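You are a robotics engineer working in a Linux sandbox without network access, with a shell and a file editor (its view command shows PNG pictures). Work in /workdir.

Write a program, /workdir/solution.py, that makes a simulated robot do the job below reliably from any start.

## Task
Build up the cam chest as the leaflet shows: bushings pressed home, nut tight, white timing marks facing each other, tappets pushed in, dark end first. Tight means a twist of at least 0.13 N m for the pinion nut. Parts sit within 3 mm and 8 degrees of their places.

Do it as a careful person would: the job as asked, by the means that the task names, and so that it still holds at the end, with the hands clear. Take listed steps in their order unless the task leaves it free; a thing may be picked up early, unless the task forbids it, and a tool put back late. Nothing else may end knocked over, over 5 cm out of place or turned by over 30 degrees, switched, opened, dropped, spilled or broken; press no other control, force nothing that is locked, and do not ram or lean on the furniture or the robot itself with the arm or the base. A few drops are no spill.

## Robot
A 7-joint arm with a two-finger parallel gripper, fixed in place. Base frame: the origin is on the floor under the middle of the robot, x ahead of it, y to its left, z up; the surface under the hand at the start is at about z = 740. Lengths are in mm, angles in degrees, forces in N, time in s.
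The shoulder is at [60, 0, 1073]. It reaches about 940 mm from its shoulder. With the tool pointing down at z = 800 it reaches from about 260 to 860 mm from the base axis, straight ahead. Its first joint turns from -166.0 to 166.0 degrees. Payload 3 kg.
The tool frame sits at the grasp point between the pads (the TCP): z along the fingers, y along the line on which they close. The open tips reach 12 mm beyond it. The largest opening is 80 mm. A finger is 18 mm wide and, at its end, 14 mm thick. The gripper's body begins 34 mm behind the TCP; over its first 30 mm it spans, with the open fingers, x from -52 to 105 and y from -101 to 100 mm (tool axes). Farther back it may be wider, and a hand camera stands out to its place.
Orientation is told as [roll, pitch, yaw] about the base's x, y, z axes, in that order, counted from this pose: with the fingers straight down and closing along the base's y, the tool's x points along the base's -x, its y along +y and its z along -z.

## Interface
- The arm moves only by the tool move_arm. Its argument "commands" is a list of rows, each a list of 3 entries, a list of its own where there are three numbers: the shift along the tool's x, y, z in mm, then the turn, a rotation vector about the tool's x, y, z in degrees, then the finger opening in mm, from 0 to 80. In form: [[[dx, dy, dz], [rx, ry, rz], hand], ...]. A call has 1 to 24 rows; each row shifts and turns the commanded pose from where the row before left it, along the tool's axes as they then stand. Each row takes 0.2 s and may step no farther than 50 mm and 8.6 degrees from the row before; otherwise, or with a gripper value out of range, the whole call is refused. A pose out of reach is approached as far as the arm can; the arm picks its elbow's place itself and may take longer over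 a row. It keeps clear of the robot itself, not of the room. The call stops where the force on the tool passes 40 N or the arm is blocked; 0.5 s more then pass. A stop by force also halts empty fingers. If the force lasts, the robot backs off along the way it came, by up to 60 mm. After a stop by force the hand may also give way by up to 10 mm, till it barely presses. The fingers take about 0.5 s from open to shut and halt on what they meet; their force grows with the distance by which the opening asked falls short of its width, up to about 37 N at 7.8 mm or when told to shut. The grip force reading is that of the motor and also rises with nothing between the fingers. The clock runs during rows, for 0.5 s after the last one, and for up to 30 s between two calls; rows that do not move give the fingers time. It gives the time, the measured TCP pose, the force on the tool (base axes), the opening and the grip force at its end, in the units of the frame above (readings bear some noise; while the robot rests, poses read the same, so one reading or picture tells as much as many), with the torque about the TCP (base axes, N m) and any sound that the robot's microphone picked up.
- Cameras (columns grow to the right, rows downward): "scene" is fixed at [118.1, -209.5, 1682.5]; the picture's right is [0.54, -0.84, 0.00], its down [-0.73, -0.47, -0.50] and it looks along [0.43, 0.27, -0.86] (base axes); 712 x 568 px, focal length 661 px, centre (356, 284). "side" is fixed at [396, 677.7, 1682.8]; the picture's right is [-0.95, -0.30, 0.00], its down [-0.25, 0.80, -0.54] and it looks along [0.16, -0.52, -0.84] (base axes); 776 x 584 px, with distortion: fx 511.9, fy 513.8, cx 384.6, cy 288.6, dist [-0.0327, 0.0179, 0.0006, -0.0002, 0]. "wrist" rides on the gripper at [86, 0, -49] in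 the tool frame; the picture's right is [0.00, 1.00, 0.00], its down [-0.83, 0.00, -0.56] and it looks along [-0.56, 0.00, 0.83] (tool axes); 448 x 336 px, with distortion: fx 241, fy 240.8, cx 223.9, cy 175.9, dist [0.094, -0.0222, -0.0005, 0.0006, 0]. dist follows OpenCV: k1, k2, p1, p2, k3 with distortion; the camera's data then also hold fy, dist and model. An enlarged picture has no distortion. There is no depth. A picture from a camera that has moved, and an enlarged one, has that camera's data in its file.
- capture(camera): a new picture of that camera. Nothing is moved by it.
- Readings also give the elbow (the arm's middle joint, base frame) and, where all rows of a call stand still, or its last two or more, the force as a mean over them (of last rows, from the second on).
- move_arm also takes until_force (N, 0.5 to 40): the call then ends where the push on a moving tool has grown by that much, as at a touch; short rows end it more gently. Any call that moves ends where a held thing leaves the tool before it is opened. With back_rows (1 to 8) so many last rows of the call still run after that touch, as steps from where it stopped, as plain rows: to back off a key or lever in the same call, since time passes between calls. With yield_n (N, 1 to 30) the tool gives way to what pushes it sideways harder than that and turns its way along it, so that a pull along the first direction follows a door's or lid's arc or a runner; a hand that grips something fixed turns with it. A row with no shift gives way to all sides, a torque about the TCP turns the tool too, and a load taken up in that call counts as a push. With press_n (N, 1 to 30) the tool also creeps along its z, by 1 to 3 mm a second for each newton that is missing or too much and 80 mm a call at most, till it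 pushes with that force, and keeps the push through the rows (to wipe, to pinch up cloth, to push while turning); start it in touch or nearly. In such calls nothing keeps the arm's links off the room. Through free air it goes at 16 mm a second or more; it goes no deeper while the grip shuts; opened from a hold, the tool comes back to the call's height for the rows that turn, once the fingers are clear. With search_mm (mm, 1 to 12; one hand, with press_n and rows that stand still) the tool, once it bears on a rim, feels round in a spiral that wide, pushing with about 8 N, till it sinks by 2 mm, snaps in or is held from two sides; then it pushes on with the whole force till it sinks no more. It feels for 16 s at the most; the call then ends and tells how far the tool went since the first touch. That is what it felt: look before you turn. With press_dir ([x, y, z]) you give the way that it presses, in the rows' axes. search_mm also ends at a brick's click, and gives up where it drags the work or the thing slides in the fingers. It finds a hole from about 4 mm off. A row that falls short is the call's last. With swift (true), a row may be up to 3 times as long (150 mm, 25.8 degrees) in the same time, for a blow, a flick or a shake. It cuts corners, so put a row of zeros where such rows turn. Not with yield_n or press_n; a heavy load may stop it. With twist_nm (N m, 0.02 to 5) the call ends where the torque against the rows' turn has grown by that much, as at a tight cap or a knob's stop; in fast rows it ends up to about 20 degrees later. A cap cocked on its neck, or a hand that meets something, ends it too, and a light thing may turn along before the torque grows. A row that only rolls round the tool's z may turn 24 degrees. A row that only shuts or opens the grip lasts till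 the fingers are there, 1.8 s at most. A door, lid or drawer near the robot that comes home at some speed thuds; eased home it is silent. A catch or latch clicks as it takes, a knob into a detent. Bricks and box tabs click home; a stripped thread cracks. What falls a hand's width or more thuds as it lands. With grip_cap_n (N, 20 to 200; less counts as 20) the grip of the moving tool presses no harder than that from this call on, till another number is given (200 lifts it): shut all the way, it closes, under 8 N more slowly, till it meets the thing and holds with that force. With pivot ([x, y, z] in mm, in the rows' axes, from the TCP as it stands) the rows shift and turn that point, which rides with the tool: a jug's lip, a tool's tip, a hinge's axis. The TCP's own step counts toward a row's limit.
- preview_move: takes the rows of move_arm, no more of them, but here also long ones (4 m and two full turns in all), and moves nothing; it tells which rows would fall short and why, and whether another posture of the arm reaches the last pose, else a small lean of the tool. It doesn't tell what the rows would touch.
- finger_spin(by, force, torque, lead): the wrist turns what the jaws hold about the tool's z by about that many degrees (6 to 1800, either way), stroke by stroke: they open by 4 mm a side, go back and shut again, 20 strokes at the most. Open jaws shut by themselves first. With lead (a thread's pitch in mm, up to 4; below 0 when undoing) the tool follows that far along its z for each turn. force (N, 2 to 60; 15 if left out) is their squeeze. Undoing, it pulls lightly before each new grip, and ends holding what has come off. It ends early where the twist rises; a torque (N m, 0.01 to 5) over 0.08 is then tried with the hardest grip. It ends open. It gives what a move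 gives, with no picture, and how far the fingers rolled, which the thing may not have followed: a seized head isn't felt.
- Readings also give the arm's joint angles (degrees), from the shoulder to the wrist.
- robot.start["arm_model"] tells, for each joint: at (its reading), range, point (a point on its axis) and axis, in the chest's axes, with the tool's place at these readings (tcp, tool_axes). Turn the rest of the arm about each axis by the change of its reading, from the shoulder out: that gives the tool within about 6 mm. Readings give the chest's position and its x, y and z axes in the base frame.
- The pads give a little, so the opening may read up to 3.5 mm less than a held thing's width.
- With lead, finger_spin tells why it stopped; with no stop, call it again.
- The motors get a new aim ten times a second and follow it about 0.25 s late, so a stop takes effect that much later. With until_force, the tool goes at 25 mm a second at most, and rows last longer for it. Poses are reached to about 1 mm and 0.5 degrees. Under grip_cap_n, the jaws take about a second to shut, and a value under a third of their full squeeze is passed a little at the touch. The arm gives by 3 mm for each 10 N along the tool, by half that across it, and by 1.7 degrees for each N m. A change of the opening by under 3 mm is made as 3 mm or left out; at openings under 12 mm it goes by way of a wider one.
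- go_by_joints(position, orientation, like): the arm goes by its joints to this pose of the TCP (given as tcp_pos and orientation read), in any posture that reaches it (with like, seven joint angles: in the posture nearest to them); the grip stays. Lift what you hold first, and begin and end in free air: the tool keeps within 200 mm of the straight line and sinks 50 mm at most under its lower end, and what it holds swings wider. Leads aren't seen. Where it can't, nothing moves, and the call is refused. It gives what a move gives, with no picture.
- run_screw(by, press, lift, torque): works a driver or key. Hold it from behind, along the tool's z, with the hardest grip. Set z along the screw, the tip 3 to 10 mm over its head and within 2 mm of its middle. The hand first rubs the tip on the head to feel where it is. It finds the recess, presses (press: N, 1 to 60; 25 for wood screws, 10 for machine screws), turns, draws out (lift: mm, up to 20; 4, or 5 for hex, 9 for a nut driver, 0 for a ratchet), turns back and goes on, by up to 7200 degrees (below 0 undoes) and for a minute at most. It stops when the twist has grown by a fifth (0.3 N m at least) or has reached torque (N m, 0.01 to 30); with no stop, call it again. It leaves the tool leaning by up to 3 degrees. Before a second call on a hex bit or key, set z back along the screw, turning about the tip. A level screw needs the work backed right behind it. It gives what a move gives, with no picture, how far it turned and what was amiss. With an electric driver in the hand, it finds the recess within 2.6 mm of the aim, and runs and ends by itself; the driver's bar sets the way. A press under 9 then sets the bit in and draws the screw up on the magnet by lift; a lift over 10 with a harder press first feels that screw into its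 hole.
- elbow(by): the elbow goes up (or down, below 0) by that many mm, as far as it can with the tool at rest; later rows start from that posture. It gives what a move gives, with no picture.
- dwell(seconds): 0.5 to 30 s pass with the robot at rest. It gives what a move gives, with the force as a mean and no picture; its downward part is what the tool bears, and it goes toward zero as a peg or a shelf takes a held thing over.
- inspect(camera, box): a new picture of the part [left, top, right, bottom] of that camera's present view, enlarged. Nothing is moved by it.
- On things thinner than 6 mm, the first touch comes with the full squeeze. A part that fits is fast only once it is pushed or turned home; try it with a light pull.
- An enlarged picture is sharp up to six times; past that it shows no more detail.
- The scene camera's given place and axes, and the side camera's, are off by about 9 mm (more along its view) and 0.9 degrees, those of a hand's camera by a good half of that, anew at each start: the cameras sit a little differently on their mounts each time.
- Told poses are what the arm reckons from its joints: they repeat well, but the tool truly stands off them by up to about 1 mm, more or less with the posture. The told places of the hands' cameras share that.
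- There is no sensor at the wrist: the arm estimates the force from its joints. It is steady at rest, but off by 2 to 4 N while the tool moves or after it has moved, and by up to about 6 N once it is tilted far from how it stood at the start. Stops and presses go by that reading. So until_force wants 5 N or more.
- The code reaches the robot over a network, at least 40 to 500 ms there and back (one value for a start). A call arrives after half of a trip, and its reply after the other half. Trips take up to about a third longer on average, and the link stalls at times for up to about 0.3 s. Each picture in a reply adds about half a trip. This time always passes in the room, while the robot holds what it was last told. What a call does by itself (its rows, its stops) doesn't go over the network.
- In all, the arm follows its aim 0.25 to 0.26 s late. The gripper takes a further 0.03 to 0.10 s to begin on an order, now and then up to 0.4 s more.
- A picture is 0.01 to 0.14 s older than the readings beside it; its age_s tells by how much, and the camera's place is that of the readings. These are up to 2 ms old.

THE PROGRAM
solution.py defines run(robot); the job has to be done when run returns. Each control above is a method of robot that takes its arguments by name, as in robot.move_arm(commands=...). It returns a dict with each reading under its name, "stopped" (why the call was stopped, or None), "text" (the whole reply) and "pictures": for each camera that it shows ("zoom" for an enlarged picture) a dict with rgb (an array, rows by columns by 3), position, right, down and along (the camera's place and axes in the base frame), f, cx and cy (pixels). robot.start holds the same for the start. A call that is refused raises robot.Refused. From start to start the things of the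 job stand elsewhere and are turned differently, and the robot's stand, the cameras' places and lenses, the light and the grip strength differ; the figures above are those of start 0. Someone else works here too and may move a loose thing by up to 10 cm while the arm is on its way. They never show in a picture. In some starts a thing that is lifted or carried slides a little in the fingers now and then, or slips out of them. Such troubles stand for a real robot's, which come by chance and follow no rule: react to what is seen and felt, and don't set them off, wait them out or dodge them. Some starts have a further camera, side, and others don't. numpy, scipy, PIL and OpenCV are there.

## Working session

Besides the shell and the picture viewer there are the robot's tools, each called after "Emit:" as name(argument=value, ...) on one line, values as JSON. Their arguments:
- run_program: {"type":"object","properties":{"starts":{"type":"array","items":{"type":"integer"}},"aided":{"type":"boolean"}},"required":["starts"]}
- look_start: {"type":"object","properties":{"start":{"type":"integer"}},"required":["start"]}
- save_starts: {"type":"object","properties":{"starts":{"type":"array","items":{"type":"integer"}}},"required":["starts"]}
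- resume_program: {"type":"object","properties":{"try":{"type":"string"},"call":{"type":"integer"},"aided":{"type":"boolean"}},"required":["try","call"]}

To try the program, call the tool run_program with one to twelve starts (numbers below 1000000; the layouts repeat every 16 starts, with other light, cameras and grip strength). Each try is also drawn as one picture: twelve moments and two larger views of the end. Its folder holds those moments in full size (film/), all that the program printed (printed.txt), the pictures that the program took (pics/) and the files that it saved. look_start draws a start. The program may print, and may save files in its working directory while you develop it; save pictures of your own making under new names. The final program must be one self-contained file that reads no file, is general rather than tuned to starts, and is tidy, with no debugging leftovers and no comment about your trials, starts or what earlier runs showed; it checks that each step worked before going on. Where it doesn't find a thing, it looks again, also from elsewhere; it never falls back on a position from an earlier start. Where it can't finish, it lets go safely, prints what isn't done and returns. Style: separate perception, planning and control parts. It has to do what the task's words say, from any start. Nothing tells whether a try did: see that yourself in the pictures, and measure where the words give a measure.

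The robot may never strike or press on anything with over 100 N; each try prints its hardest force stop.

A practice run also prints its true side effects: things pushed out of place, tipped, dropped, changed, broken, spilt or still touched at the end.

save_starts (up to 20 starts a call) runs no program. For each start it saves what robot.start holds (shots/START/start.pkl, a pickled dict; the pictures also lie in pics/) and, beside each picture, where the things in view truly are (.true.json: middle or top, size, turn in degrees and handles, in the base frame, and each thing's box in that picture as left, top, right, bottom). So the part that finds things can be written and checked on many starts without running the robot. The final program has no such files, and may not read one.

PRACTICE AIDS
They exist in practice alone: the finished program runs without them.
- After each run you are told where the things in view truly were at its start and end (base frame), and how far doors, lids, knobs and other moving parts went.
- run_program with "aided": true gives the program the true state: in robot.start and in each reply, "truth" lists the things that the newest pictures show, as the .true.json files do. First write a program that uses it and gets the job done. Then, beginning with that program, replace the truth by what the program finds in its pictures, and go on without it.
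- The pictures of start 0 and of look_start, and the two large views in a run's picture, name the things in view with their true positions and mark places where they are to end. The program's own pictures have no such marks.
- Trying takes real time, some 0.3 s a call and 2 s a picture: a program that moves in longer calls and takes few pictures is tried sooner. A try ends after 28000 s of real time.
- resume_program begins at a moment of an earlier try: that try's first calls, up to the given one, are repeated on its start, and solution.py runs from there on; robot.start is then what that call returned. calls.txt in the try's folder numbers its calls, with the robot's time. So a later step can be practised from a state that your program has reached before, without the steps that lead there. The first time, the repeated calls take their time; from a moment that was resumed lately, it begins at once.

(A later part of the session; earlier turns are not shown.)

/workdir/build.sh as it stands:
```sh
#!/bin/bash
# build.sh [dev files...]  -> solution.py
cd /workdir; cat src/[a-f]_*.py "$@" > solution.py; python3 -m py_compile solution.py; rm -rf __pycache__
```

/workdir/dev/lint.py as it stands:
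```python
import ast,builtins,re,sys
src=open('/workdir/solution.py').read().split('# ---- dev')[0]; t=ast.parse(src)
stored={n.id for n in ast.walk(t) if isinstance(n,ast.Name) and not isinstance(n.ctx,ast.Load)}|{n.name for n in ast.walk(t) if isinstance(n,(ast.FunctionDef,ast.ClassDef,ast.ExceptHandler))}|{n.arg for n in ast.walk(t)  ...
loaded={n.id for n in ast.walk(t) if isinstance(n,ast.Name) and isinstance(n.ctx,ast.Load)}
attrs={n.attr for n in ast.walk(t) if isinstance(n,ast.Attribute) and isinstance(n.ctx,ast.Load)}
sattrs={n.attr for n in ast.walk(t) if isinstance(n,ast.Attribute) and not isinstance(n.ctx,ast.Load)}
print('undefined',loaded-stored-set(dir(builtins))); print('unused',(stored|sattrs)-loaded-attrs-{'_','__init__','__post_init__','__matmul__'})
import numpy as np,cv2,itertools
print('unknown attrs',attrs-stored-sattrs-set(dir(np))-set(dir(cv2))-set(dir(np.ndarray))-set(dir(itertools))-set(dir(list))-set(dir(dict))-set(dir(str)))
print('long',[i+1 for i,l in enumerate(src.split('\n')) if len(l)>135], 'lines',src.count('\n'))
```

```bash
cd /workdir; sed -n 315,372p runs/025_start103/out.txt | cut -c1-200; ls runs/025_start103/ov | head -80
```

```text
    #359 712s slide_in/offer/carry  [477.75 111.63 895.09] e [ 0.1 -0.1 -0.4] F [0.0, 1.7, -3.0] op 15.7 30.9  
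  inhand red cam gear 146 at [ 0.1 -0.   2.6] d [-0.  -0.  -0.2] [-0.1 -0.1 -0.1] sup 0.66 | free [-0.3 -0.   0.1] [-0.1  0.  -0.1] 0.66 14
    #361 715s slide_in/offer/carry/travel  [600.64 149.12 895.14] e [-0.3 -0.1 -0.3] F [-0.9, -0.2, -1.0] op 15.7 31.0  
    #362 716s slide_in/offer/carry  [601.04 149.62 883.04] e [0.1 0.4 0.2] F [0.5, 0.9, -0.7] op 15.7 30.6  
  inhand red cam gear 147 at [ 0.1 -0.   2.7] d [-0.  -0.   0.1] [-0.   0.1 -0. ] sup 0.65 | free [-0.5 -0.   0.5] [-0.   0.3 -0. ] 0.65 14
    #364 718s slide_in/offer/feel [10] [601.35 148.73 857.95] e [ 0.5 -0.5  0.2] F [-0.7, 1.4, 0.2] op 15.7 31.1  
    #365 723s slide_in/ease_in/feel [7] [601.35 149.33 837.76] e [0.5 0.2 0.6] F [-0.8, 1.3, 0.4] op 15.7 31.8  
  inhand red cam gear 148 at [ 0.1 -0.1  2.7] d [-0.  -0.   0.1] [-0.   0.   0.1] sup 0.71 | free [-0.6 -0.   0.6] [-0.   0.3  0. ] 0.71 14
    #367 725s release/set_opening  [601.25 149.43 837.76] e [0.3 0.2 0.5] F [-0.9, 1.4, 2.7] op 23.5 0.0  
    #368 726s release  [601.05 149.23 862.15] e [ 0.1 -0.1  0.7] F [-0.2, -0.1, -0.8] op 23.5 0.1  
    #369 727s rise  [600.74 149.01 940.53] e [-0.3 -0.3  0.1] F [0.1, 1.8, 0.2] op 23.5 0.0  
  HOME True red cam gear [149] [ 0.1  -0.04 -0.13] [0.1 0.4 0.1] 0.72
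STEP green cam gear cpu 111
  plan gree(36,170,40 t0 0.67) 1s lee6 ('green cam gear', 'picktilt 0', 'lean 0', 'bite 9.5', 'final')
    #371 730s pick/travel  [615.71 240.88 940.45] e [-0.3  0.5  0. ] F [-0.2, 0.0, 0.6] op 23.5 0.0  
  refit green cam gear [150] d [ 0.04 -0.18 -0.08] [-0.   0.  -0.1] sup 0.68
    #373 732s pick  [616.03 240.8  838.67] e [ 0.   0.5 -0. ] F [-0.6, 0.8, 1.3] op 23.5 0.0  
  refit green cam gear [151] d [ 0.14  0.12 -0.  ] [0.  0.  0.1] sup 0.67
  refit green cam gear [150, 151] d [-0.06 -0.21  0.24] [0. 0. 0.] sup 0.68
    #375 736s pick/feel [7] [615.73 240.61 811.38] e [-0.2  0.5  0.4] F [-1.3, 1.5, 2.3] op 23.5 0.0  
    #376 737s pick/set_opening  [615.73 240.51 811.58] e [-0.1  0.3  0.5] F [-1.3, 1.3, 2.4] op 15.7 30.7  
    #377 738s pick  [616.33 240.5  832.77] e [ 0.5  0.2 -0.4] F [-2.1, 1.5, -3.0] op 15.7 30.5  
    #378 740s slide_in/offer/carry  [615.01 240.58 924.35] e [-0.9  0.2 -1.1] F [-0.3, 0.6, -3.1] op 15.7 31.0  
  inhand green cam gear 152 at [ 0.2 -0.   2.6] d [ 0.1 -0.  -0.5] [-0.2 -1.6 -0.1] sup 0.67 | free [-0.7 -0.   0.1] [-0.1 -1.2 -0. ] 0.67 14
    #380 742s slide_in/offer/carry/travel  [604.36 102.54 929.32] e [24.6 60.6  3.9] F [0.2, -3.5, 3.1] op 0.0 24.5  the held thing left the tool; the commanded pose is now the measured one
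green cam gear: the arm was stopped: the held thing left the tool; the commanded pose is now the measured one
    #381 743s back_out  [602.75 109.73 927.82] e [-1.6  7.2 -1.5] F [-1.0, 0.2, 2.1] op 0.0 23.7  
    #382 744s back_out/set_opening  [602.75 109.73 927.82] e [-1.2  5.4 -1.1] F [-0.9, 0.2, 2.0] op 6.1 0.1 heard=thud  
    #383 745s back_out  [603.15 110.03 952.02] e [-0.5  4.3 -0.6] F [-0.4, 0.8, -1.4] op 6.1 0.1  
    #384 746s back_out/rise  [603.15 109.93 951.72] e [-0.4  3.2 -0.8] F [-0.4, 0.7, -1.4] op 6.1 0.1  
  HOME False green cam gear [153] [-0.02  0.04 10.1 ] [-0.1 -0.   8.1] 0.04
    #386 748s part_in/look_round/set_opening  [603.15 109.93 951.72] e [-0.3  2.4 -0.6] F [-0.4, 0.7, -1.3] op 79.8 0.0  
    #387 752s part_in/look_round/travel  [ 628.99   18.39 1001.71] e [ 0.  -0.1  0.2] F [-0.4, 2.7, 0.4] op 79.8 0.1  
    #389 759s part_in/look_round/travel  [ 548.35   86.79 1001.68] e [-0.2 -0.1  0.1] F [-0.2, 1.1, 0.2] op 79.8 0.0  
    #391 763s part_in/look_round/travel  [ 556.09   -7.44 1001.38] e [-0.1 -0.  -0.2] F [-0.6, 1.4, 1.0] op 79.8 0.0  
  HOME False green cam gear [154, 155, 156] [-0.08 -0.01  7.12] [-0.  -0.3  8.3] 0.08
    #393 767s search/look_round/travel  [655.67  92.77 918.65] e [0.5 0.2 0.2] F [-0.6, -0.1, 1.0] op 79.8 0.1  
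    #395 773s search/look_round/travel  [567.03 150.99 918.32] e [-0.2  0.  -0.1] F [-0.1, 0.7, 1.0] op 79.8 0.1  
    #397 777s search/look_round/travel  [586.07  58.45 918.42] e [ 0.1  0.2 -0. ] F [0.0, 1.9, 0.9] op 79.8 0.1  
  stock [157] 3 r0 1s | doubt
  stock [157] 3 r80 13s | doubt gree(-10,26,111 t88 0.22)
    #399 795s search/take_stock/look_round/travel  [ 620.86   78.35 1010.31] e [-0.  -0.2  0.5] F [-1.1, 1.1, -0.3] op 79.8 0.0  
    #401 801s search/take_stock/look_round/travel  [ 533.33  137.95 1009.87] e [-0.3 -0.   0. ] F [0.6, 1.4, 1.0] op 79.8 0.1  
    #403 805s search/take_stock/look_round/travel  [ 551.37   44.62 1009.98] e [ 0.1 -0.4  0.1] F [-1.2, 2.1, 1.6] op 79.8 0.0  
  stock [160] 3 r0 2s | doubt
    #405 811s search/look_round/travel  [686.78  81.48 967.95] e [-0.4 -0.4 -0.1] F [-0.9, 1.4, 0.8] op 79.8 0.1  
    #410 818s search/look_round/travel  [544.42 176.65 968.3 ] e [-0.5  0.4  0.2] F [1.0, 0.9, 0.7] op 79.8 0.1  
    #415 823s search/look_round/travel  [574.88  25.96 968.09] e [-0.4 -0.3  0. ] F [-0.3, 3.2, 0.3] op 79.8 0.0  
  stock [163] 12 r0 5s gree(155,383,30 t136 0.55) | doubt
  plan gree(155,383,30 t136 0.55) 15s lee6 ('green cam gear', 'picktilt 20', 'lean -145', 'bite 4.0 h7 skew0 as0', ('stage', array([-145.,  290.,   58.]), 136.7206868124131))
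    #420 846s pick/travel  [725.33 426.9  940.75] e [-0.7  1.1  0.3] F [-0.1, -0.1, 1.1] op 79.8 0.0  
    #421 848s pick/set_opening  [726.13 425.7  940.85] e [ 0.3 -0.4  0.3] F [0.4, 0.1, 1.3] op 18.6 0.1  
  refit green cam gear [175] d [ 0.42  0.56 -0.02] [0.7 0.1 0.4] sup 0.54
    #423 850s pick  [725.86 425.52 825.37] e [-0.2 -0.3 -0.9] F [0.5, 1.1, 2.2] op 18.6 0.1  
  refit green cam gear [176] d [ 0.63  0.47 -0.18] [0.5 0.1 0.3] sup 0.61
  refit green cam gear [175, 176] d [ 0.51  0.67 -0.21] [0.6 0.1 0.4] sup 0.57
    #425 853s pick/feel [7] [735.47 431.92 800.18] e [ 1.  -0.3  0.5] F [-0.6, 0.4, 2.8] op 18.6 0.1  
    #426 854s pick/set_opening  [735.47 431.92 800.18] e [ 0.7 -0.2  0.4] F [-0.4, 0.4, 2.8] op 13.6 31.3  
075_refit.jpg
076_refit.jpg
077_hand.jpg
078_hand.jpg
079_hand.jpg
080_home.jpg
081_refit.jpg
082_refit.jpg
083_hand.jpg
084_hand.jpg
085_hand.jpg
086_home.jpg
087_refit.jpg
088_refit.jpg
089_hand.jpg
090_hand.jpg
091_hand.jpg
092_home.jpg
093_refit.jpg
094_refit.jpg
095_hand.jpg
096_hand.jpg
100_refit.jpg
101_refit.jpg
102_hand.jpg
103_hand.jpg
104_hand.jpg
105_home.jpg
106_refit.jpg
107_refit.jpg
108_hand.jpg
109_hand.jpg
110_hand.jpg
111_home.jpg
112_refit.jpg
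113_refit.jpg
114_hand.jpg
115_hand.jpg
116_hand.jpg
117_home.jpg
118_refit.jpg
119_refit.jpg
120_hand.jpg
121_hand.jpg
125_refit.jpg
126_refit.jpg
130_refit.jpg
131_refit.jpg
132_hand.jpg
133_hand.jpg
134_hand.jpg
135_hand.jpg
136_hand.jpg
137_home.jpg
138_refit.jpg
139_refit.jpg
140_hand.jpg
141_hand.jpg
142_hand.jpg
143_home.jpg
144_refit.jpg
145_refit.jpg
146_hand.jpg
147_hand.jpg
148_hand.jpg
149_home.jpg
150_refit.jpg
151_refit.jpg
152_hand.jpg
153_home.jpg
156_home.jpg
175_refit.jpg
176_refit.jpg
177_hand.jpg
178_hand.jpg
182_refit.jpg
183_refit.jpg
187_refit.jpg
188_refit.jpg
189_hand.jpg
```

View /workdir/runs/025_start103/film.png

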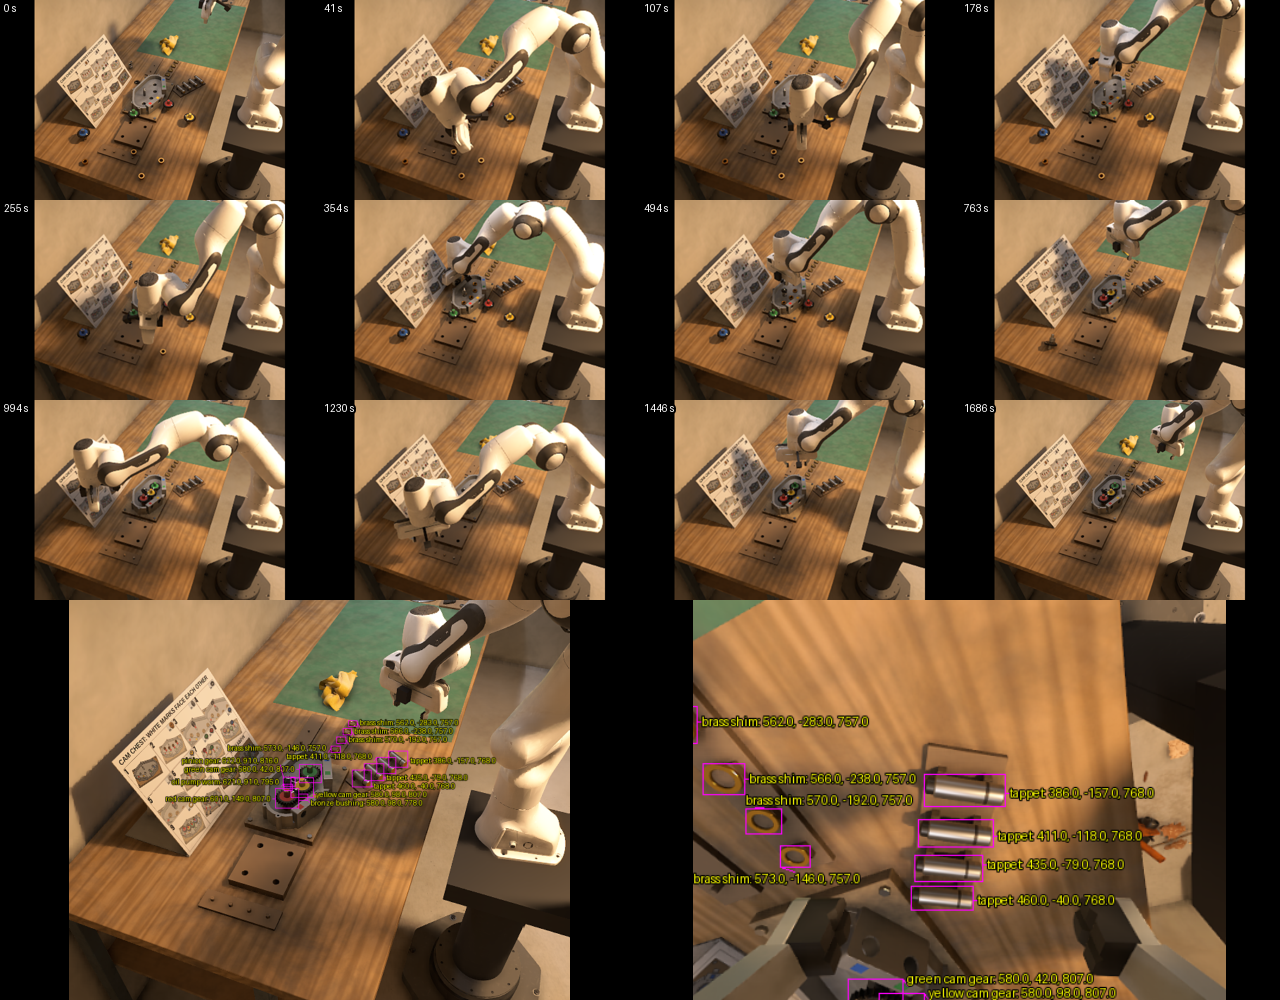

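```bash
cd /workdir; ./build.sh; wc -l solution.py; awk 'length>120' solution.py | wc -l; python3 dev/lint.py; grep -n "open(\|pickle\|imwrite\|truth" solution.py | head; ps aux --sort=-%cpu | head -5 | cut -c1-150; free -m; df -h /workdir | tail -1
```

```text
2344 solution.py
0
undefined set()
unused {None, 'run'}
unknown attrs {'normal', 'Refused', 'as_matrix', 'maximum_filter', 'as_rotvec', 'gaussian_filter1d', 'from_matrix', 'uniform', 'eigvals', 'default_rng', 'from_iterable', 'from_euler', 'as_euler', 'inspect'}
long [] lines 2344
USER       PID %CPU %MEM    VSZ   RSS TTY      STAT START   TIME COMMAND
root         1  0.6  0.3  62600 12668 ?        S<Ll 14:28   0:10 /process_api --firecracker-init --addr 0.0.0.0:2024 --max-ws-buffer-size 32768 --bloc
root       407  0.1  0.0      0     0 ?        I    14:28   0:02 [kdamond.0]
root       386  0.0  0.0      0     0 ?        I    14:28   0:01 [kworker/1:2-events_freezable]
               total        used        free      shared  buff/cache   available
Mem:            3984         387        3578          13         249        3597
Swap:              0           0           0
/dev/vda        252G  4.2G   77G   6% /
```

```bash
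cd /workdir; wc -l src/*; sed -n 1,480p solution.py
```

```text
   175 src/a_geometry.py
   356 src/b_drawings.py
   687 src/c_perception.py
   548 src/d_planning.py
   509 src/e_control.py
    69 src/f_job.py
  2344 total
"""Builds up the cam chest: bushings, worm, pinion, nut, cam gears, shims and tappets.

The file has five parts: geometry, the drawings of the parts, perception, planning and control;
the job at its end puts them together. Lengths are in mm, angles in degrees, forces in N.
"""
import itertools
from dataclasses import dataclass, field, replace
from functools import cache, cached_property, lru_cache

import cv2
import numpy as np
from scipy import ndimage
from scipy.optimize import least_squares
from scipy.spatial.transform import Rotation

# ======================================================================================
# Geometry
# ======================================================================================

EX, EY, EZ = np.eye(3)
DOWN = np.diag([-1.0, 1.0, -1.0])


def vec(*values):
    return np.array(values, float)


def norm(v):
    return np.sqrt(np.einsum("...i,...i", v, v))


def unit(v):
    v = np.asarray(v, float)
    return v / np.maximum(norm(v), 1e-12)[..., None]


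def wrap(angle, period=360.0):
    return (angle + period / 2) % period - period / 2


def heading(v):
    return float(np.degrees(np.arctan2(v[1], v[0])))


def level(angle):
    """The level unit vector with that heading."""
    a = np.radians(angle)
    return np.stack([np.cos(a), np.sin(a), np.zeros_like(a)], -1)


def angle_between(a, b):
    return float(np.degrees(np.arccos(np.clip(unit(a) @ unit(b), -1, 1))))


def turn(rotvec):
    """The matrix of a rotation vector in degrees."""
    return cv2.Rodrigues(np.radians(np.asarray(rotvec, float)))[0]


def turn_of(matrix):
    return Rotation.from_matrix(matrix).as_rotvec(degrees=True)


def yawed(angle):
    return turn(angle * EZ)


def swing(a, b):
    """The smallest rotation that takes direction a to direction b."""
    axis = np.cross(a, b)
    if norm(axis) < 1e-9:
        axis = np.cross(a, EX if abs(a[0]) < 0.9 else EY)
    return turn(unit(axis) * angle_between(a, b))


class Pose:
    """A place p and axes R (as columns)."""

    def __init__(self, p=(0, 0, 0), R=np.eye(3)):
        self.p, self.R = np.array(p, float), np.array(R, float)

    def __matmul__(self, other):
        if isinstance(other, Pose):
            return Pose(self @ other.p, self.R @ other.R)
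        return np.asarray(other, float) @ self.R.T + self.p

    def inverse(self):
        return Pose(-self.p @ self.R, self.R.T)

    def local(self, points):
        return (np.asarray(points, float) - self.p) @ self.R

    def shifted(self, by):
        return Pose(self.p + by, self.R)

    def raised(self, by):
        return self.shifted(by * EZ)

    def turned(self, rotation, about):
        return Pose(about + rotation @ (self.p - about), rotation @ self.R)

    def towards(self, other, share):
        return Pose(self.p + share * (other.p - self.p),
                    self.R @ turn(share * turn_of(self.R.T @ other.R)))

    @property
    def axis(self):
        return self.R[:, 2]

    @property
    def yaw(self):
        return heading(swing(self.axis, EZ) @ self.R[:, 0])


def hand_down(place, yaw):
    """The tool's pose with the fingers straight down."""
    return Pose(place, yawed(yaw) @ DOWN)


class Kinematics:
    """The arm's joints, for choosing poses that it reaches with its elbow up."""

    STRETCHED = 38.0

    def __init__(self, start):
        model = start["arm_model"]
        chest = Pose(start["chest position"], np.array(start["chest axes"]).T)
        self.at = np.array(model["at"], float)
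        self.low, self.high = np.array(model["range"], float).T
        self.points = chest @ model["point"]
        self.axes = unit(np.array(model["axis"]) @ chest.R.T)
        self.tool = chest @ Pose(model["tcp"], Rotation.from_matrix(np.array(model["tool_axes"]).T).as_matrix())
        self.shoulder, self.wrist = self.points[0], self.tool.local(self.points[5])
        self.span = norm(self.forward(vec(0, 0, 0, self.STRETCHED, 0, 0, 0))[1][5] - self.shoulder)

    def forward(self, joints):
        """The tool's pose, and a point and the direction of each joint's axis."""
        R, p = np.eye(3), np.zeros(3)
        points, axes = np.empty((7, 3)), np.empty((7, 3))
        for i, change in enumerate(joints - self.at):
            points[i], axes[i] = R @ self.points[i] + p, R @ self.axes[i]
            R = R @ turn(self.axes[i] * change)
            p = points[i] - R @ self.points[i]
        return Pose(p, R) @ self.tool, points, axes

    def is_too_far(self, pose):
        """Whether the wrist would be out of reach, however the last joint were turned."""
        shoulder = pose.local(self.shoulder)
        return np.hypot(norm(shoulder[:2]) - norm(self.wrist[:2]), shoulder[2] - self.wrist[2]) > self.span

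    def solve(self, pose, seed=None):
        """Joint angles for a pose: the nearest to a seed, else with the elbow up. None if out of reach."""
        pull = vec(0, 0, 0.5, 0, 0.05, 0, 0) if seed is None else np.zeros(7)
        if seed is None:
            bearing = heading(pose.p - 200 * pose.axis - self.shoulder)
            roll = heading(swing(pose.axis, -EZ) @ -pose.R[:, 0])
            seed = vec(bearing, 20, 0, 115, 0, 45, bearing - roll)
        joints = np.array(seed, float)
        for count in range(24):
            now, points, axes = self.forward(joints)
            error = np.r_[(pose.p - now.p) / 300, cv2.Rodrigues(pose.R @ now.R.T)[0].ravel()]
            if norm(error) < 3e-4:
                middle = (self.low + self.high) / 2
                return middle + wrap(joints - middle)
            J = np.c_[np.cross(axes, now.p - points) / 300, axes].T
            wish = -np.radians(joints) * pull * (count < 8)
            step = np.degrees(wish + J.T @ np.linalg.solve(J @ J.T + 1e-4 * np.eye(6), error - J @ wish))
            joints += step * min(1.0, 25 / np.abs(step).max())
        return None

    def margin(self, joints):
        """Degrees left to the nearest joint stop or to a stretched elbow."""
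        if joints is None:
            return -np.inf
        return min((joints - self.low).min(), (self.high - joints).min(), joints[3] - self.STRETCHED)


# ======================================================================================
# Drawings: the measures of the chest and the parts, and the edges that a camera sees of them
# ======================================================================================

def ring(centre, radius, ex=EX, ey=EY, spacing=1.5):
    """Points and tangents along a circle, as an array (n, 2, 3)."""
    count = max(12, int(2 * np.pi * radius / spacing))
    a = ((np.arange(count) + 0.5) * 2 * np.pi / count)[:, None]
    return np.stack([centre + radius * (np.cos(a) * ex + np.sin(a) * ey), np.cos(a) * ey - np.sin(a) * ex], 1)


def stroke(a, b, spacing=1.5):
    """Points and tangents along a straight edge."""
    a, b = np.asarray(a, float), np.asarray(b, float)
    count = max(2, int(norm(b - a) / spacing))
    share = ((np.arange(count) + 1) / (count + 1))[:, None]
    return np.array([a, unit(b - a)]) + share[:, None] * (b - a, (0, 0, 0))


def polygon(corners, spacing=1.5):
    return np.vstack([stroke(corners[i - 1], corners[i], spacing) for i in range(len(corners))])


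def placed(edges, pose):
    return (edges.reshape(-1, 3) @ pose.R.T).reshape(-1, 2, 3) + (pose.p, (0, 0, 0))


def sight_lines(frame, points, eye):
    """The points and the ways from them to the eye in some frame, as two arrays (3, n)."""
    start = frame.R.T @ (points - frame.p).T
    return start, frame.local(eye)[:, None] + 1e-9 - start


class Box:
    """A solid box between two corners, given in some frame."""

    def __init__(self, low, high, frame=Pose()):
        low, high = np.array(low, float), np.array(high, float)
        self.frame, self.half = frame @ Pose((low + high) / 2), np.abs(high - low) / 2

    def moved(self, pose):
        return Box(-self.half, self.half, pose @ self.frame)

    def as_prism(self):
        """A frame, half the sides of a box, and how far its upright sides are rounded outward."""
        return self.frame, self.half, 0.0

    def distance(self, points):
        over = np.abs(self.frame.local(points)) - self.half
        return norm(np.maximum(over, 0)) + np.minimum(over.max(-1), 0)

    def hides(self, points, eye, grow=0.0):
        """Which points the box hides from the eye."""
        start, way = sight_lines(self.frame, points, eye)
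        half = self.half[:, None] + grow
        a, b = (-half - start) / way, (half - start) / way
        enter, leave = np.minimum(a, b).max(0), np.maximum(a, b).min(0)
        return (enter < leave) & (leave > 0) & (enter < 1)

    def skin(self, spacing):
        """Points all over the box's faces."""
        steps = [np.linspace(-h, h, int(np.ceil(2 * h / spacing)) + 1) for h in self.half]
        grid = np.stack(np.meshgrid(*steps), -1).reshape(-1, 3)
        return self.frame @ grid[(np.abs(grid) > self.half - 1e-6).any(1)]


class Tube:
    """A cylinder round the z axis of some frame. It can be seen through its bore, but not reached through."""

    def __init__(self, radius, low, high, bore=0.0, frame=Pose()):
        self.radius, self.low, self.high, self.bore, self.frame = radius, low, high, bore, frame

    def moved(self, pose):
        return Tube(self.radius, self.low, self.high, self.bore, pose @ self.frame)

    def as_prism(self):
        return self.frame @ Pose((self.low + self.high) / 2 * EZ), (self.high - self.low) / 2 * EZ, self.radius

    def distance(self, points):
        local = self.frame.local(points)
        out = norm(local[..., :2]) - self.radius
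        over = np.maximum(self.low - local[..., 2], local[..., 2] - self.high)
        return np.hypot(np.maximum(out, 0), np.maximum(over, 0)) + np.minimum(np.maximum(out, over), 0)

    def hides(self, points, eye, grow=0.0):
        (x, y, z), (dx, dy, dz) = sight_lines(self.frame, points, eye)
        a, b = (self.low - grow - z) / dz, (self.high + grow - z) / dz
        enter, leave = np.maximum(np.minimum(a, b), 0), np.minimum(np.maximum(a, b), 1)
        nearest = np.minimum(np.maximum(-(x * dx + y * dy) / (dx * dx + dy * dy), enter), leave)
        shares = np.array([nearest, enter, leave])
        radii = np.sqrt((x + shares * dx) ** 2 + (y + shares * dy) ** 2)
        return (enter < leave) & (radii[0] < self.radius + grow) & (radii.max(0) > self.bore - grow)

    def skin(self, spacing):
        levels = np.linspace(self.low, self.high, int(np.ceil((self.high - self.low) / spacing)) + 1)
        return self.frame @ np.vstack([ring(z * EZ, self.radius, spacing=spacing)[:, 0] for z in levels])


class Obstacles:
    """Boxes and tubes, stacked for measuring many distances at once."""

    def __init__(self, solids):
        frames, self.halves, self.radii = zip(*(solid.as_prism() for solid in solids))
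        self.places, self.axes = np.array([f.p for f in frames]), np.array([f.R for f in frames])
        self.halves, self.radii = np.array(self.halves), np.array(self.radii)

    def distances(self, points, chosen=slice(None)):
        """An array (solids, points)."""
        over = (np.abs((points - self.places[chosen, None]) @ self.axes[chosen]) - self.halves[chosen, None]).clip(0)
        return np.hypot((np.hypot(over[..., 0], over[..., 1]) - self.radii[chosen, None]).clip(0), over[..., 2])

    def gaps(self, points, within=40):
        """The gaps between a cloud of points and the solids near it."""
        middle = points.mean(0, keepdims=True)
        near = self.distances(middle)[:, 0] < norm(points - middle).max() + within
        return self.distances(points, near).min(1)


def unhidden(edges, eye, solids, grow=0.0):
    hidden = np.zeros(len(edges), bool)
    for solid in solids:
        hidden |= solid.hides(edges[:, 0], eye, grow)
    return edges[~hidden]


def rectangle(low, high, height, spacing=1.5):
    return polygon([(low[0], low[1], height), (high[0], low[1], height),
                    (high[0], high[1], height), (low[0], high[1], height)], spacing)


def around(edges, angles):
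    """Copies of the edges, turned about z."""
    return np.vstack([placed(edges, Pose(R=yawed(angle))) for angle in angles])


class Chest:
    """The cam chest. Its frame lies on the bench between the two middle bores, x towards the leaflet."""

    FLOOR, WALL_TOP, BLOCK_TOP, PLATE_TOP = 40.0, 66.5, 75.05, 12.6
    GUIDE_HEIGHT, GUIDE_INNER, GUIDE_OUTER = 56.9, 36.0, 60.0
    SEATS = {
        "red": Pose((21.32, 79.31, 0), yawed(-22.5)),
        "yellow": Pose((0, 27.85, 0), yawed(-22.5)),
        "green": Pose((0, -27.85, 0), yawed(22.5)),
        "blue": Pose((21.32, -79.31, 0), yawed(22.5)),
    }
    SHAFT = vec(41.36, 20.57, 0)
    SPACE = Box((-70, -140, FLOOR - 3), (110, 140, 150))
    BOSSES = [(21.32, -137.2), (68.25, -113.35), (103.35, 20.55), (68.25, 113.35), (21.32, 137.2)]
    WALL = [(-12, -123), (10, -133), (36, -131), (57, -120), (72, -98), (99, 9), (98, 35), (69, 106), (55, 122),
            (35, 132), (10, 133), (-12, 123)]

    def __init__(self):
        self.patches = {name: seat @ vec(-48, 0, self.BLOCK_TOP) for name, seat in self.SEATS.items()}
        self.solids = [Box((-self.GUIDE_OUTER, -24 * side, 0), (-self.GUIDE_INNER, 80 * side, self.BLOCK_TOP),
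                           self.SEATS[name]) for name, side in (("yellow", 1), ("green", -1))]
        for a, b in itertools.pairwise(np.array(self.WALL, float)):
            frame = Pose((*a, 0), yawed(heading(b - a)))
            self.solids.append(Box((-1, -5, 0), (norm(b - a) + 1, 4, self.WALL_TOP), frame))
        self.solids += [Tube(7, 0, self.WALL_TOP, frame=Pose((x, y, 0))) for x, y in self.BOSSES]
        self.solids += [tube.moved(Pose(self.SHAFT)) for tube in SHAFT.solids]
        self.screens = [*self.solids, Box((-20, -110, 0), (60, 110, self.FLOOR - 1.5))]
        self.solids += [Box((-75, -149, 0), (115, 149, self.PLATE_TOP)), Box((-58, -40, 0), (85, 40, self.FLOOR)),
                        Box((-20, -110, 0), (60, 110, self.FLOOR))]
        self.solids += [Tube(7, 0, 17.5, frame=Pose((x, y, 0))) for x in (-62, 103) for y in (-137, 137)]
        patch = rectangle((-55, -7), (-41, 7), self.BLOCK_TOP)
        self.middle = vec(0, 0, 0)
        self.lines = np.vstack([placed(patch, seat) for seat in self.SEATS.values()]
                               + [ring(vec(x, y, self.WALL_TOP), 2.45, spacing=0.5) for x, y in self.BOSSES])

    def edges(self, eye):
        return np.vstack([self.lines, ring(self.SHAFT + SHAFT.length * EZ, 2.95, spacing=0.5)])


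@dataclass(eq=False)
class Kind:
    """A sort of part. All are round: z runs along the axis, up from the end that goes in first.

    A part that is fitted and timed has the chest's x and y axes. Rings, flanks and details are its edges; face is the
    radius and height of a ring that shows its colour. Rests: the tilts with which it can be put down, the best first.
    Odd tilts: further ones with which it may be found.
    """

    name: str
    solids: list
    rings: list
    flanks: list
    face: tuple
    details: np.ndarray = field(default_factory=lambda: np.zeros((0, 2, 3)))
    spins: tuple = (0,)
    rests: tuple = (0,)
    odd_tilts: tuple = ()
    colour: str = ""
    marks: tuple = ()
    mark_radii: tuple = ()
    reversible: bool = False

    def __post_init__(self):
        self.length = max(tube.high for tube in self.solids)
        self.radius = max(tube.radius for tube in self.solids)
        self.middle, self.tilts = self.length / 2 * EZ, self.rests + self.odd_tilts
        self.lines = np.vstack([self.details] + [ring(z * EZ, radius) for radius, z in self.rings])

    def edges(self, eye):
        """The edges and outlines that can be seen from there."""
        lines = [self.lines]
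        for radius, low, high in self.flanks:
            aside = np.degrees(np.arccos(min(1.0, radius / (norm(eye[:2]) + 1e-9))))
            if angle_between(eye - self.middle, EZ * np.sign(eye[2])) > 20:
                feet = radius * level(heading(eye) + vec(aside, -aside))
                lines += [stroke(foot + low * EZ, foot + high * EZ) for foot in feet]
        return unhidden(np.vstack(lines), eye, self.solids, -0.15)

    def lowest(self, R):
        """The height of the part's lowest point over its origin when it has these axes."""
        return min(z * R[2, 2] - tube.radius * norm(R[:2, 2]) for tube in self.solids for z in (tube.low, tube.high))


class Pinion(Kind):
    """Its teeth are too dark to show more than their outline."""

    PITCH = 360 / 11
    TEETH = around(np.vstack([stroke((16.15, 0, 0), (16.15, 0, 10))]
                             + [stroke((12, 2.05 * side, 5 + 3.9 * end), (16.15, 0.15 * side, 5 + 4.7 * end), 1.1)
                                for side in (1, -1) for end in (1, -1)]), 170 + PITCH * np.arange(11))

    def edges(self, eye):
        points = self.TEETH[:, 0]
        x, y, z = (points + unit(eye - points) * np.sinh(np.linspace(-2.6, 2.6, 32))[:, None, None] * 4).T
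        rim = np.interp(np.abs(wrap(np.degrees(np.arctan2(y, x)) - 170, self.PITCH)), (0, 3.5, 11), (15.8, 14.6, 10.2))
        return np.vstack([super().edges(eye), self.TEETH[~((np.hypot(x, y) < rim) & (np.abs(z - 5) < 4.2)).any(1)]])


@dataclass(eq=False)
class Thing:
    """A part or a fixture, where it is, and how well the pictures bear that out."""

    kind: object
    pose: Pose
    support: float = 1.0

    @property
    def middle(self):
        return self.pose @ self.kind.middle

    @property
    def solids(self):
        return [solid.moved(self.pose) for solid in self.kind.solids]

    def ways_round(self):
        """The part and, if its ends are alike, the same part counted from its other end; the more upright first."""
        reversed_part = replace(self, pose=self.pose @ Pose(self.kind.length * EZ, turn(180 * EX)))
        return sorted([self, reversed_part], key=lambda way: -way.pose.axis[2]) if self.kind.reversible else [self]


def cam_gear(colour, marks):
    return Kind(f"{colour} cam gear",
                solids=[Tube(7.15, 0, 17), Tube(12.5, 17, 35), Tube(24.3, 40, 50), Tube(29.5, 42, 47),
                        Tube(8.05, 50, 70.1), Tube(6.9, 70.1, 72.1)],
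                rings=[(5.4, 0), (7.15, 1.5), (10.75, 17.1), (24.2, 40.1),
                       (24.2, 49.9), (19.52, 50), (8.02, 50), (8.02, 70), (6.16, 72.05)],
                flanks=[(7.15, 1.5, 17), (8.05, 50, 70)], face=(13, 50),
                details=around(rectangle((15.5, -2.15), (24.87, 2.15), 50.27), marks),
                rests=(0, 60), odd_tilts=(35, 135, 85), colour=colour, marks=marks, mark_radii=(17, 18.5, 21, 23))


SHAFT = Kind("shaft", solids=[Tube(7, 0, 78.5), Tube(4, 78.5, 92.3), Tube(2.95, 92.3, 94.4)],
             rings=[(2.95, 94.4)], flanks=[(4, 82, 92)], face=(2, 94.4),
             details=polygon([(4.9, -5.05, 40), (4.9, 5.05, 40), (4.9, 5.05, 78.6), (4.9, -5.05, 78.6)]))
GEARS = {"yellow": cam_gear("yellow", (-90, -10, 67.5)), "red": cam_gear("red", (-112.5,)),
         "green": cam_gear("green", (90, -67.5)), "blue": cam_gear("blue", (112.5,))}
BUSHING = Kind("bushing",
               solids=[Tube(9.85, 0, 11.6, 7.28), Tube(12.85, 11.6, 18.65, 7.28), Tube(12.85, 18.65, 20, 8.44)],
               rings=[(7.28, 0), (9.8, 0.9), (12.85, 11.65), (12.8, 20), (8.44, 20), (7.28, 18.65)],
               flanks=[(9.85, 0.9, 11.6), (12.85, 11.6, 20)], face=(10.7, 20),
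               rests=(0, 78), odd_tilts=(180, 30, 150), colour="bronze")
WORM = Kind("worm", solids=[Tube(11.9, 0, 31, 8.4), Tube(13.2, 7, 24, 8.4)],
            rings=[(8.33, 0.1), (11.85, 0.1), (11.85, 30.9), (8.33, 30.9), (7.37, 29.8), (7.37, 1.2)],
            flanks=[(11.9, 0, 5), (11.9, 26, 31)], face=(10.1, 31),
            rests=(0, 90), odd_tilts=(22, 68), colour="steel", reversible=True)
PINION = Pinion("pinion", solids=[Tube(10.4, 0, 10, 7.5), Tube(16, 1.5, 8.5, 7.5)], rings=[(10.41, 0), (10.41, 10)],
                flanks=[], face=(9, 10),
                details=np.vstack([around(rectangle((7.94, -1.13), (15.73, 1.13), 10.2, 1.0), [170]),
                                   *(stroke((4.8, -5.8, z), (4.8, 5.8, z)) for z in (0, 10)),
                                   [edge for z in (0, 10) for edge in ring(z * EZ, 7.53) if edge[0, 0] < 4.8]]),
                spins=(0, 11, 22), rests=(0, 90), odd_tilts=(180, 25, 155), colour="steel",
                marks=(170,), mark_radii=(9, 11, 13, 14.5))
NUT = Kind("nut", solids=[Tube(8.2, 0, 11, 4.7), Tube(9.45, 5, 6, 8.2)], rings=[(4.76, 0), (4.76, 11)], flanks=[],
           face=(6.5, 11), details=np.vstack([polygon(9.45 * level(np.arange(6) * 60.0) + z * EZ) for z in (0, 11)]),
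           spins=(0, 15, 30, 45), rests=(0, 90), odd_tilts=(30, 60), colour="steel", reversible=True)
SHIM = Kind("shim", solids=[Tube(13.39, 0, 3, 9.1)], rings=[(13.36, 0), (9.06, 0), (13.36, 3), (9.06, 3)], flanks=[],
            face=(11.2, 3), odd_tilts=(20, 45, 70), colour="brass", reversible=True)
TAPPET = Kind("tappet", solids=[Tube(7.5, 0, 8.7), Tube(9.75, 8.7, 66)],
              rings=[(7.5, 1.9), (9.65, 8.9), (9.7, 50), (9.7, 53), (9.62, 65)],
              flanks=[(7.5, 2, 8), (9.75, 8.7, 65)], face=(5, 66), rests=(90,), odd_tilts=(70, 110))


class Fixture:
    """Something on the bench that must be left alone. Its outlines are level; its slots hold parts of one kind."""

    def __init__(self, name, solids, outlines, more=(), load=None, slots=()):
        self.name, self.solids, self.outlines, self.load, self.slots = name, solids, outlines, load, slots
        self.lines, self.middle = np.vstack([*outlines, *more]), vec(0, 0, 0)
```

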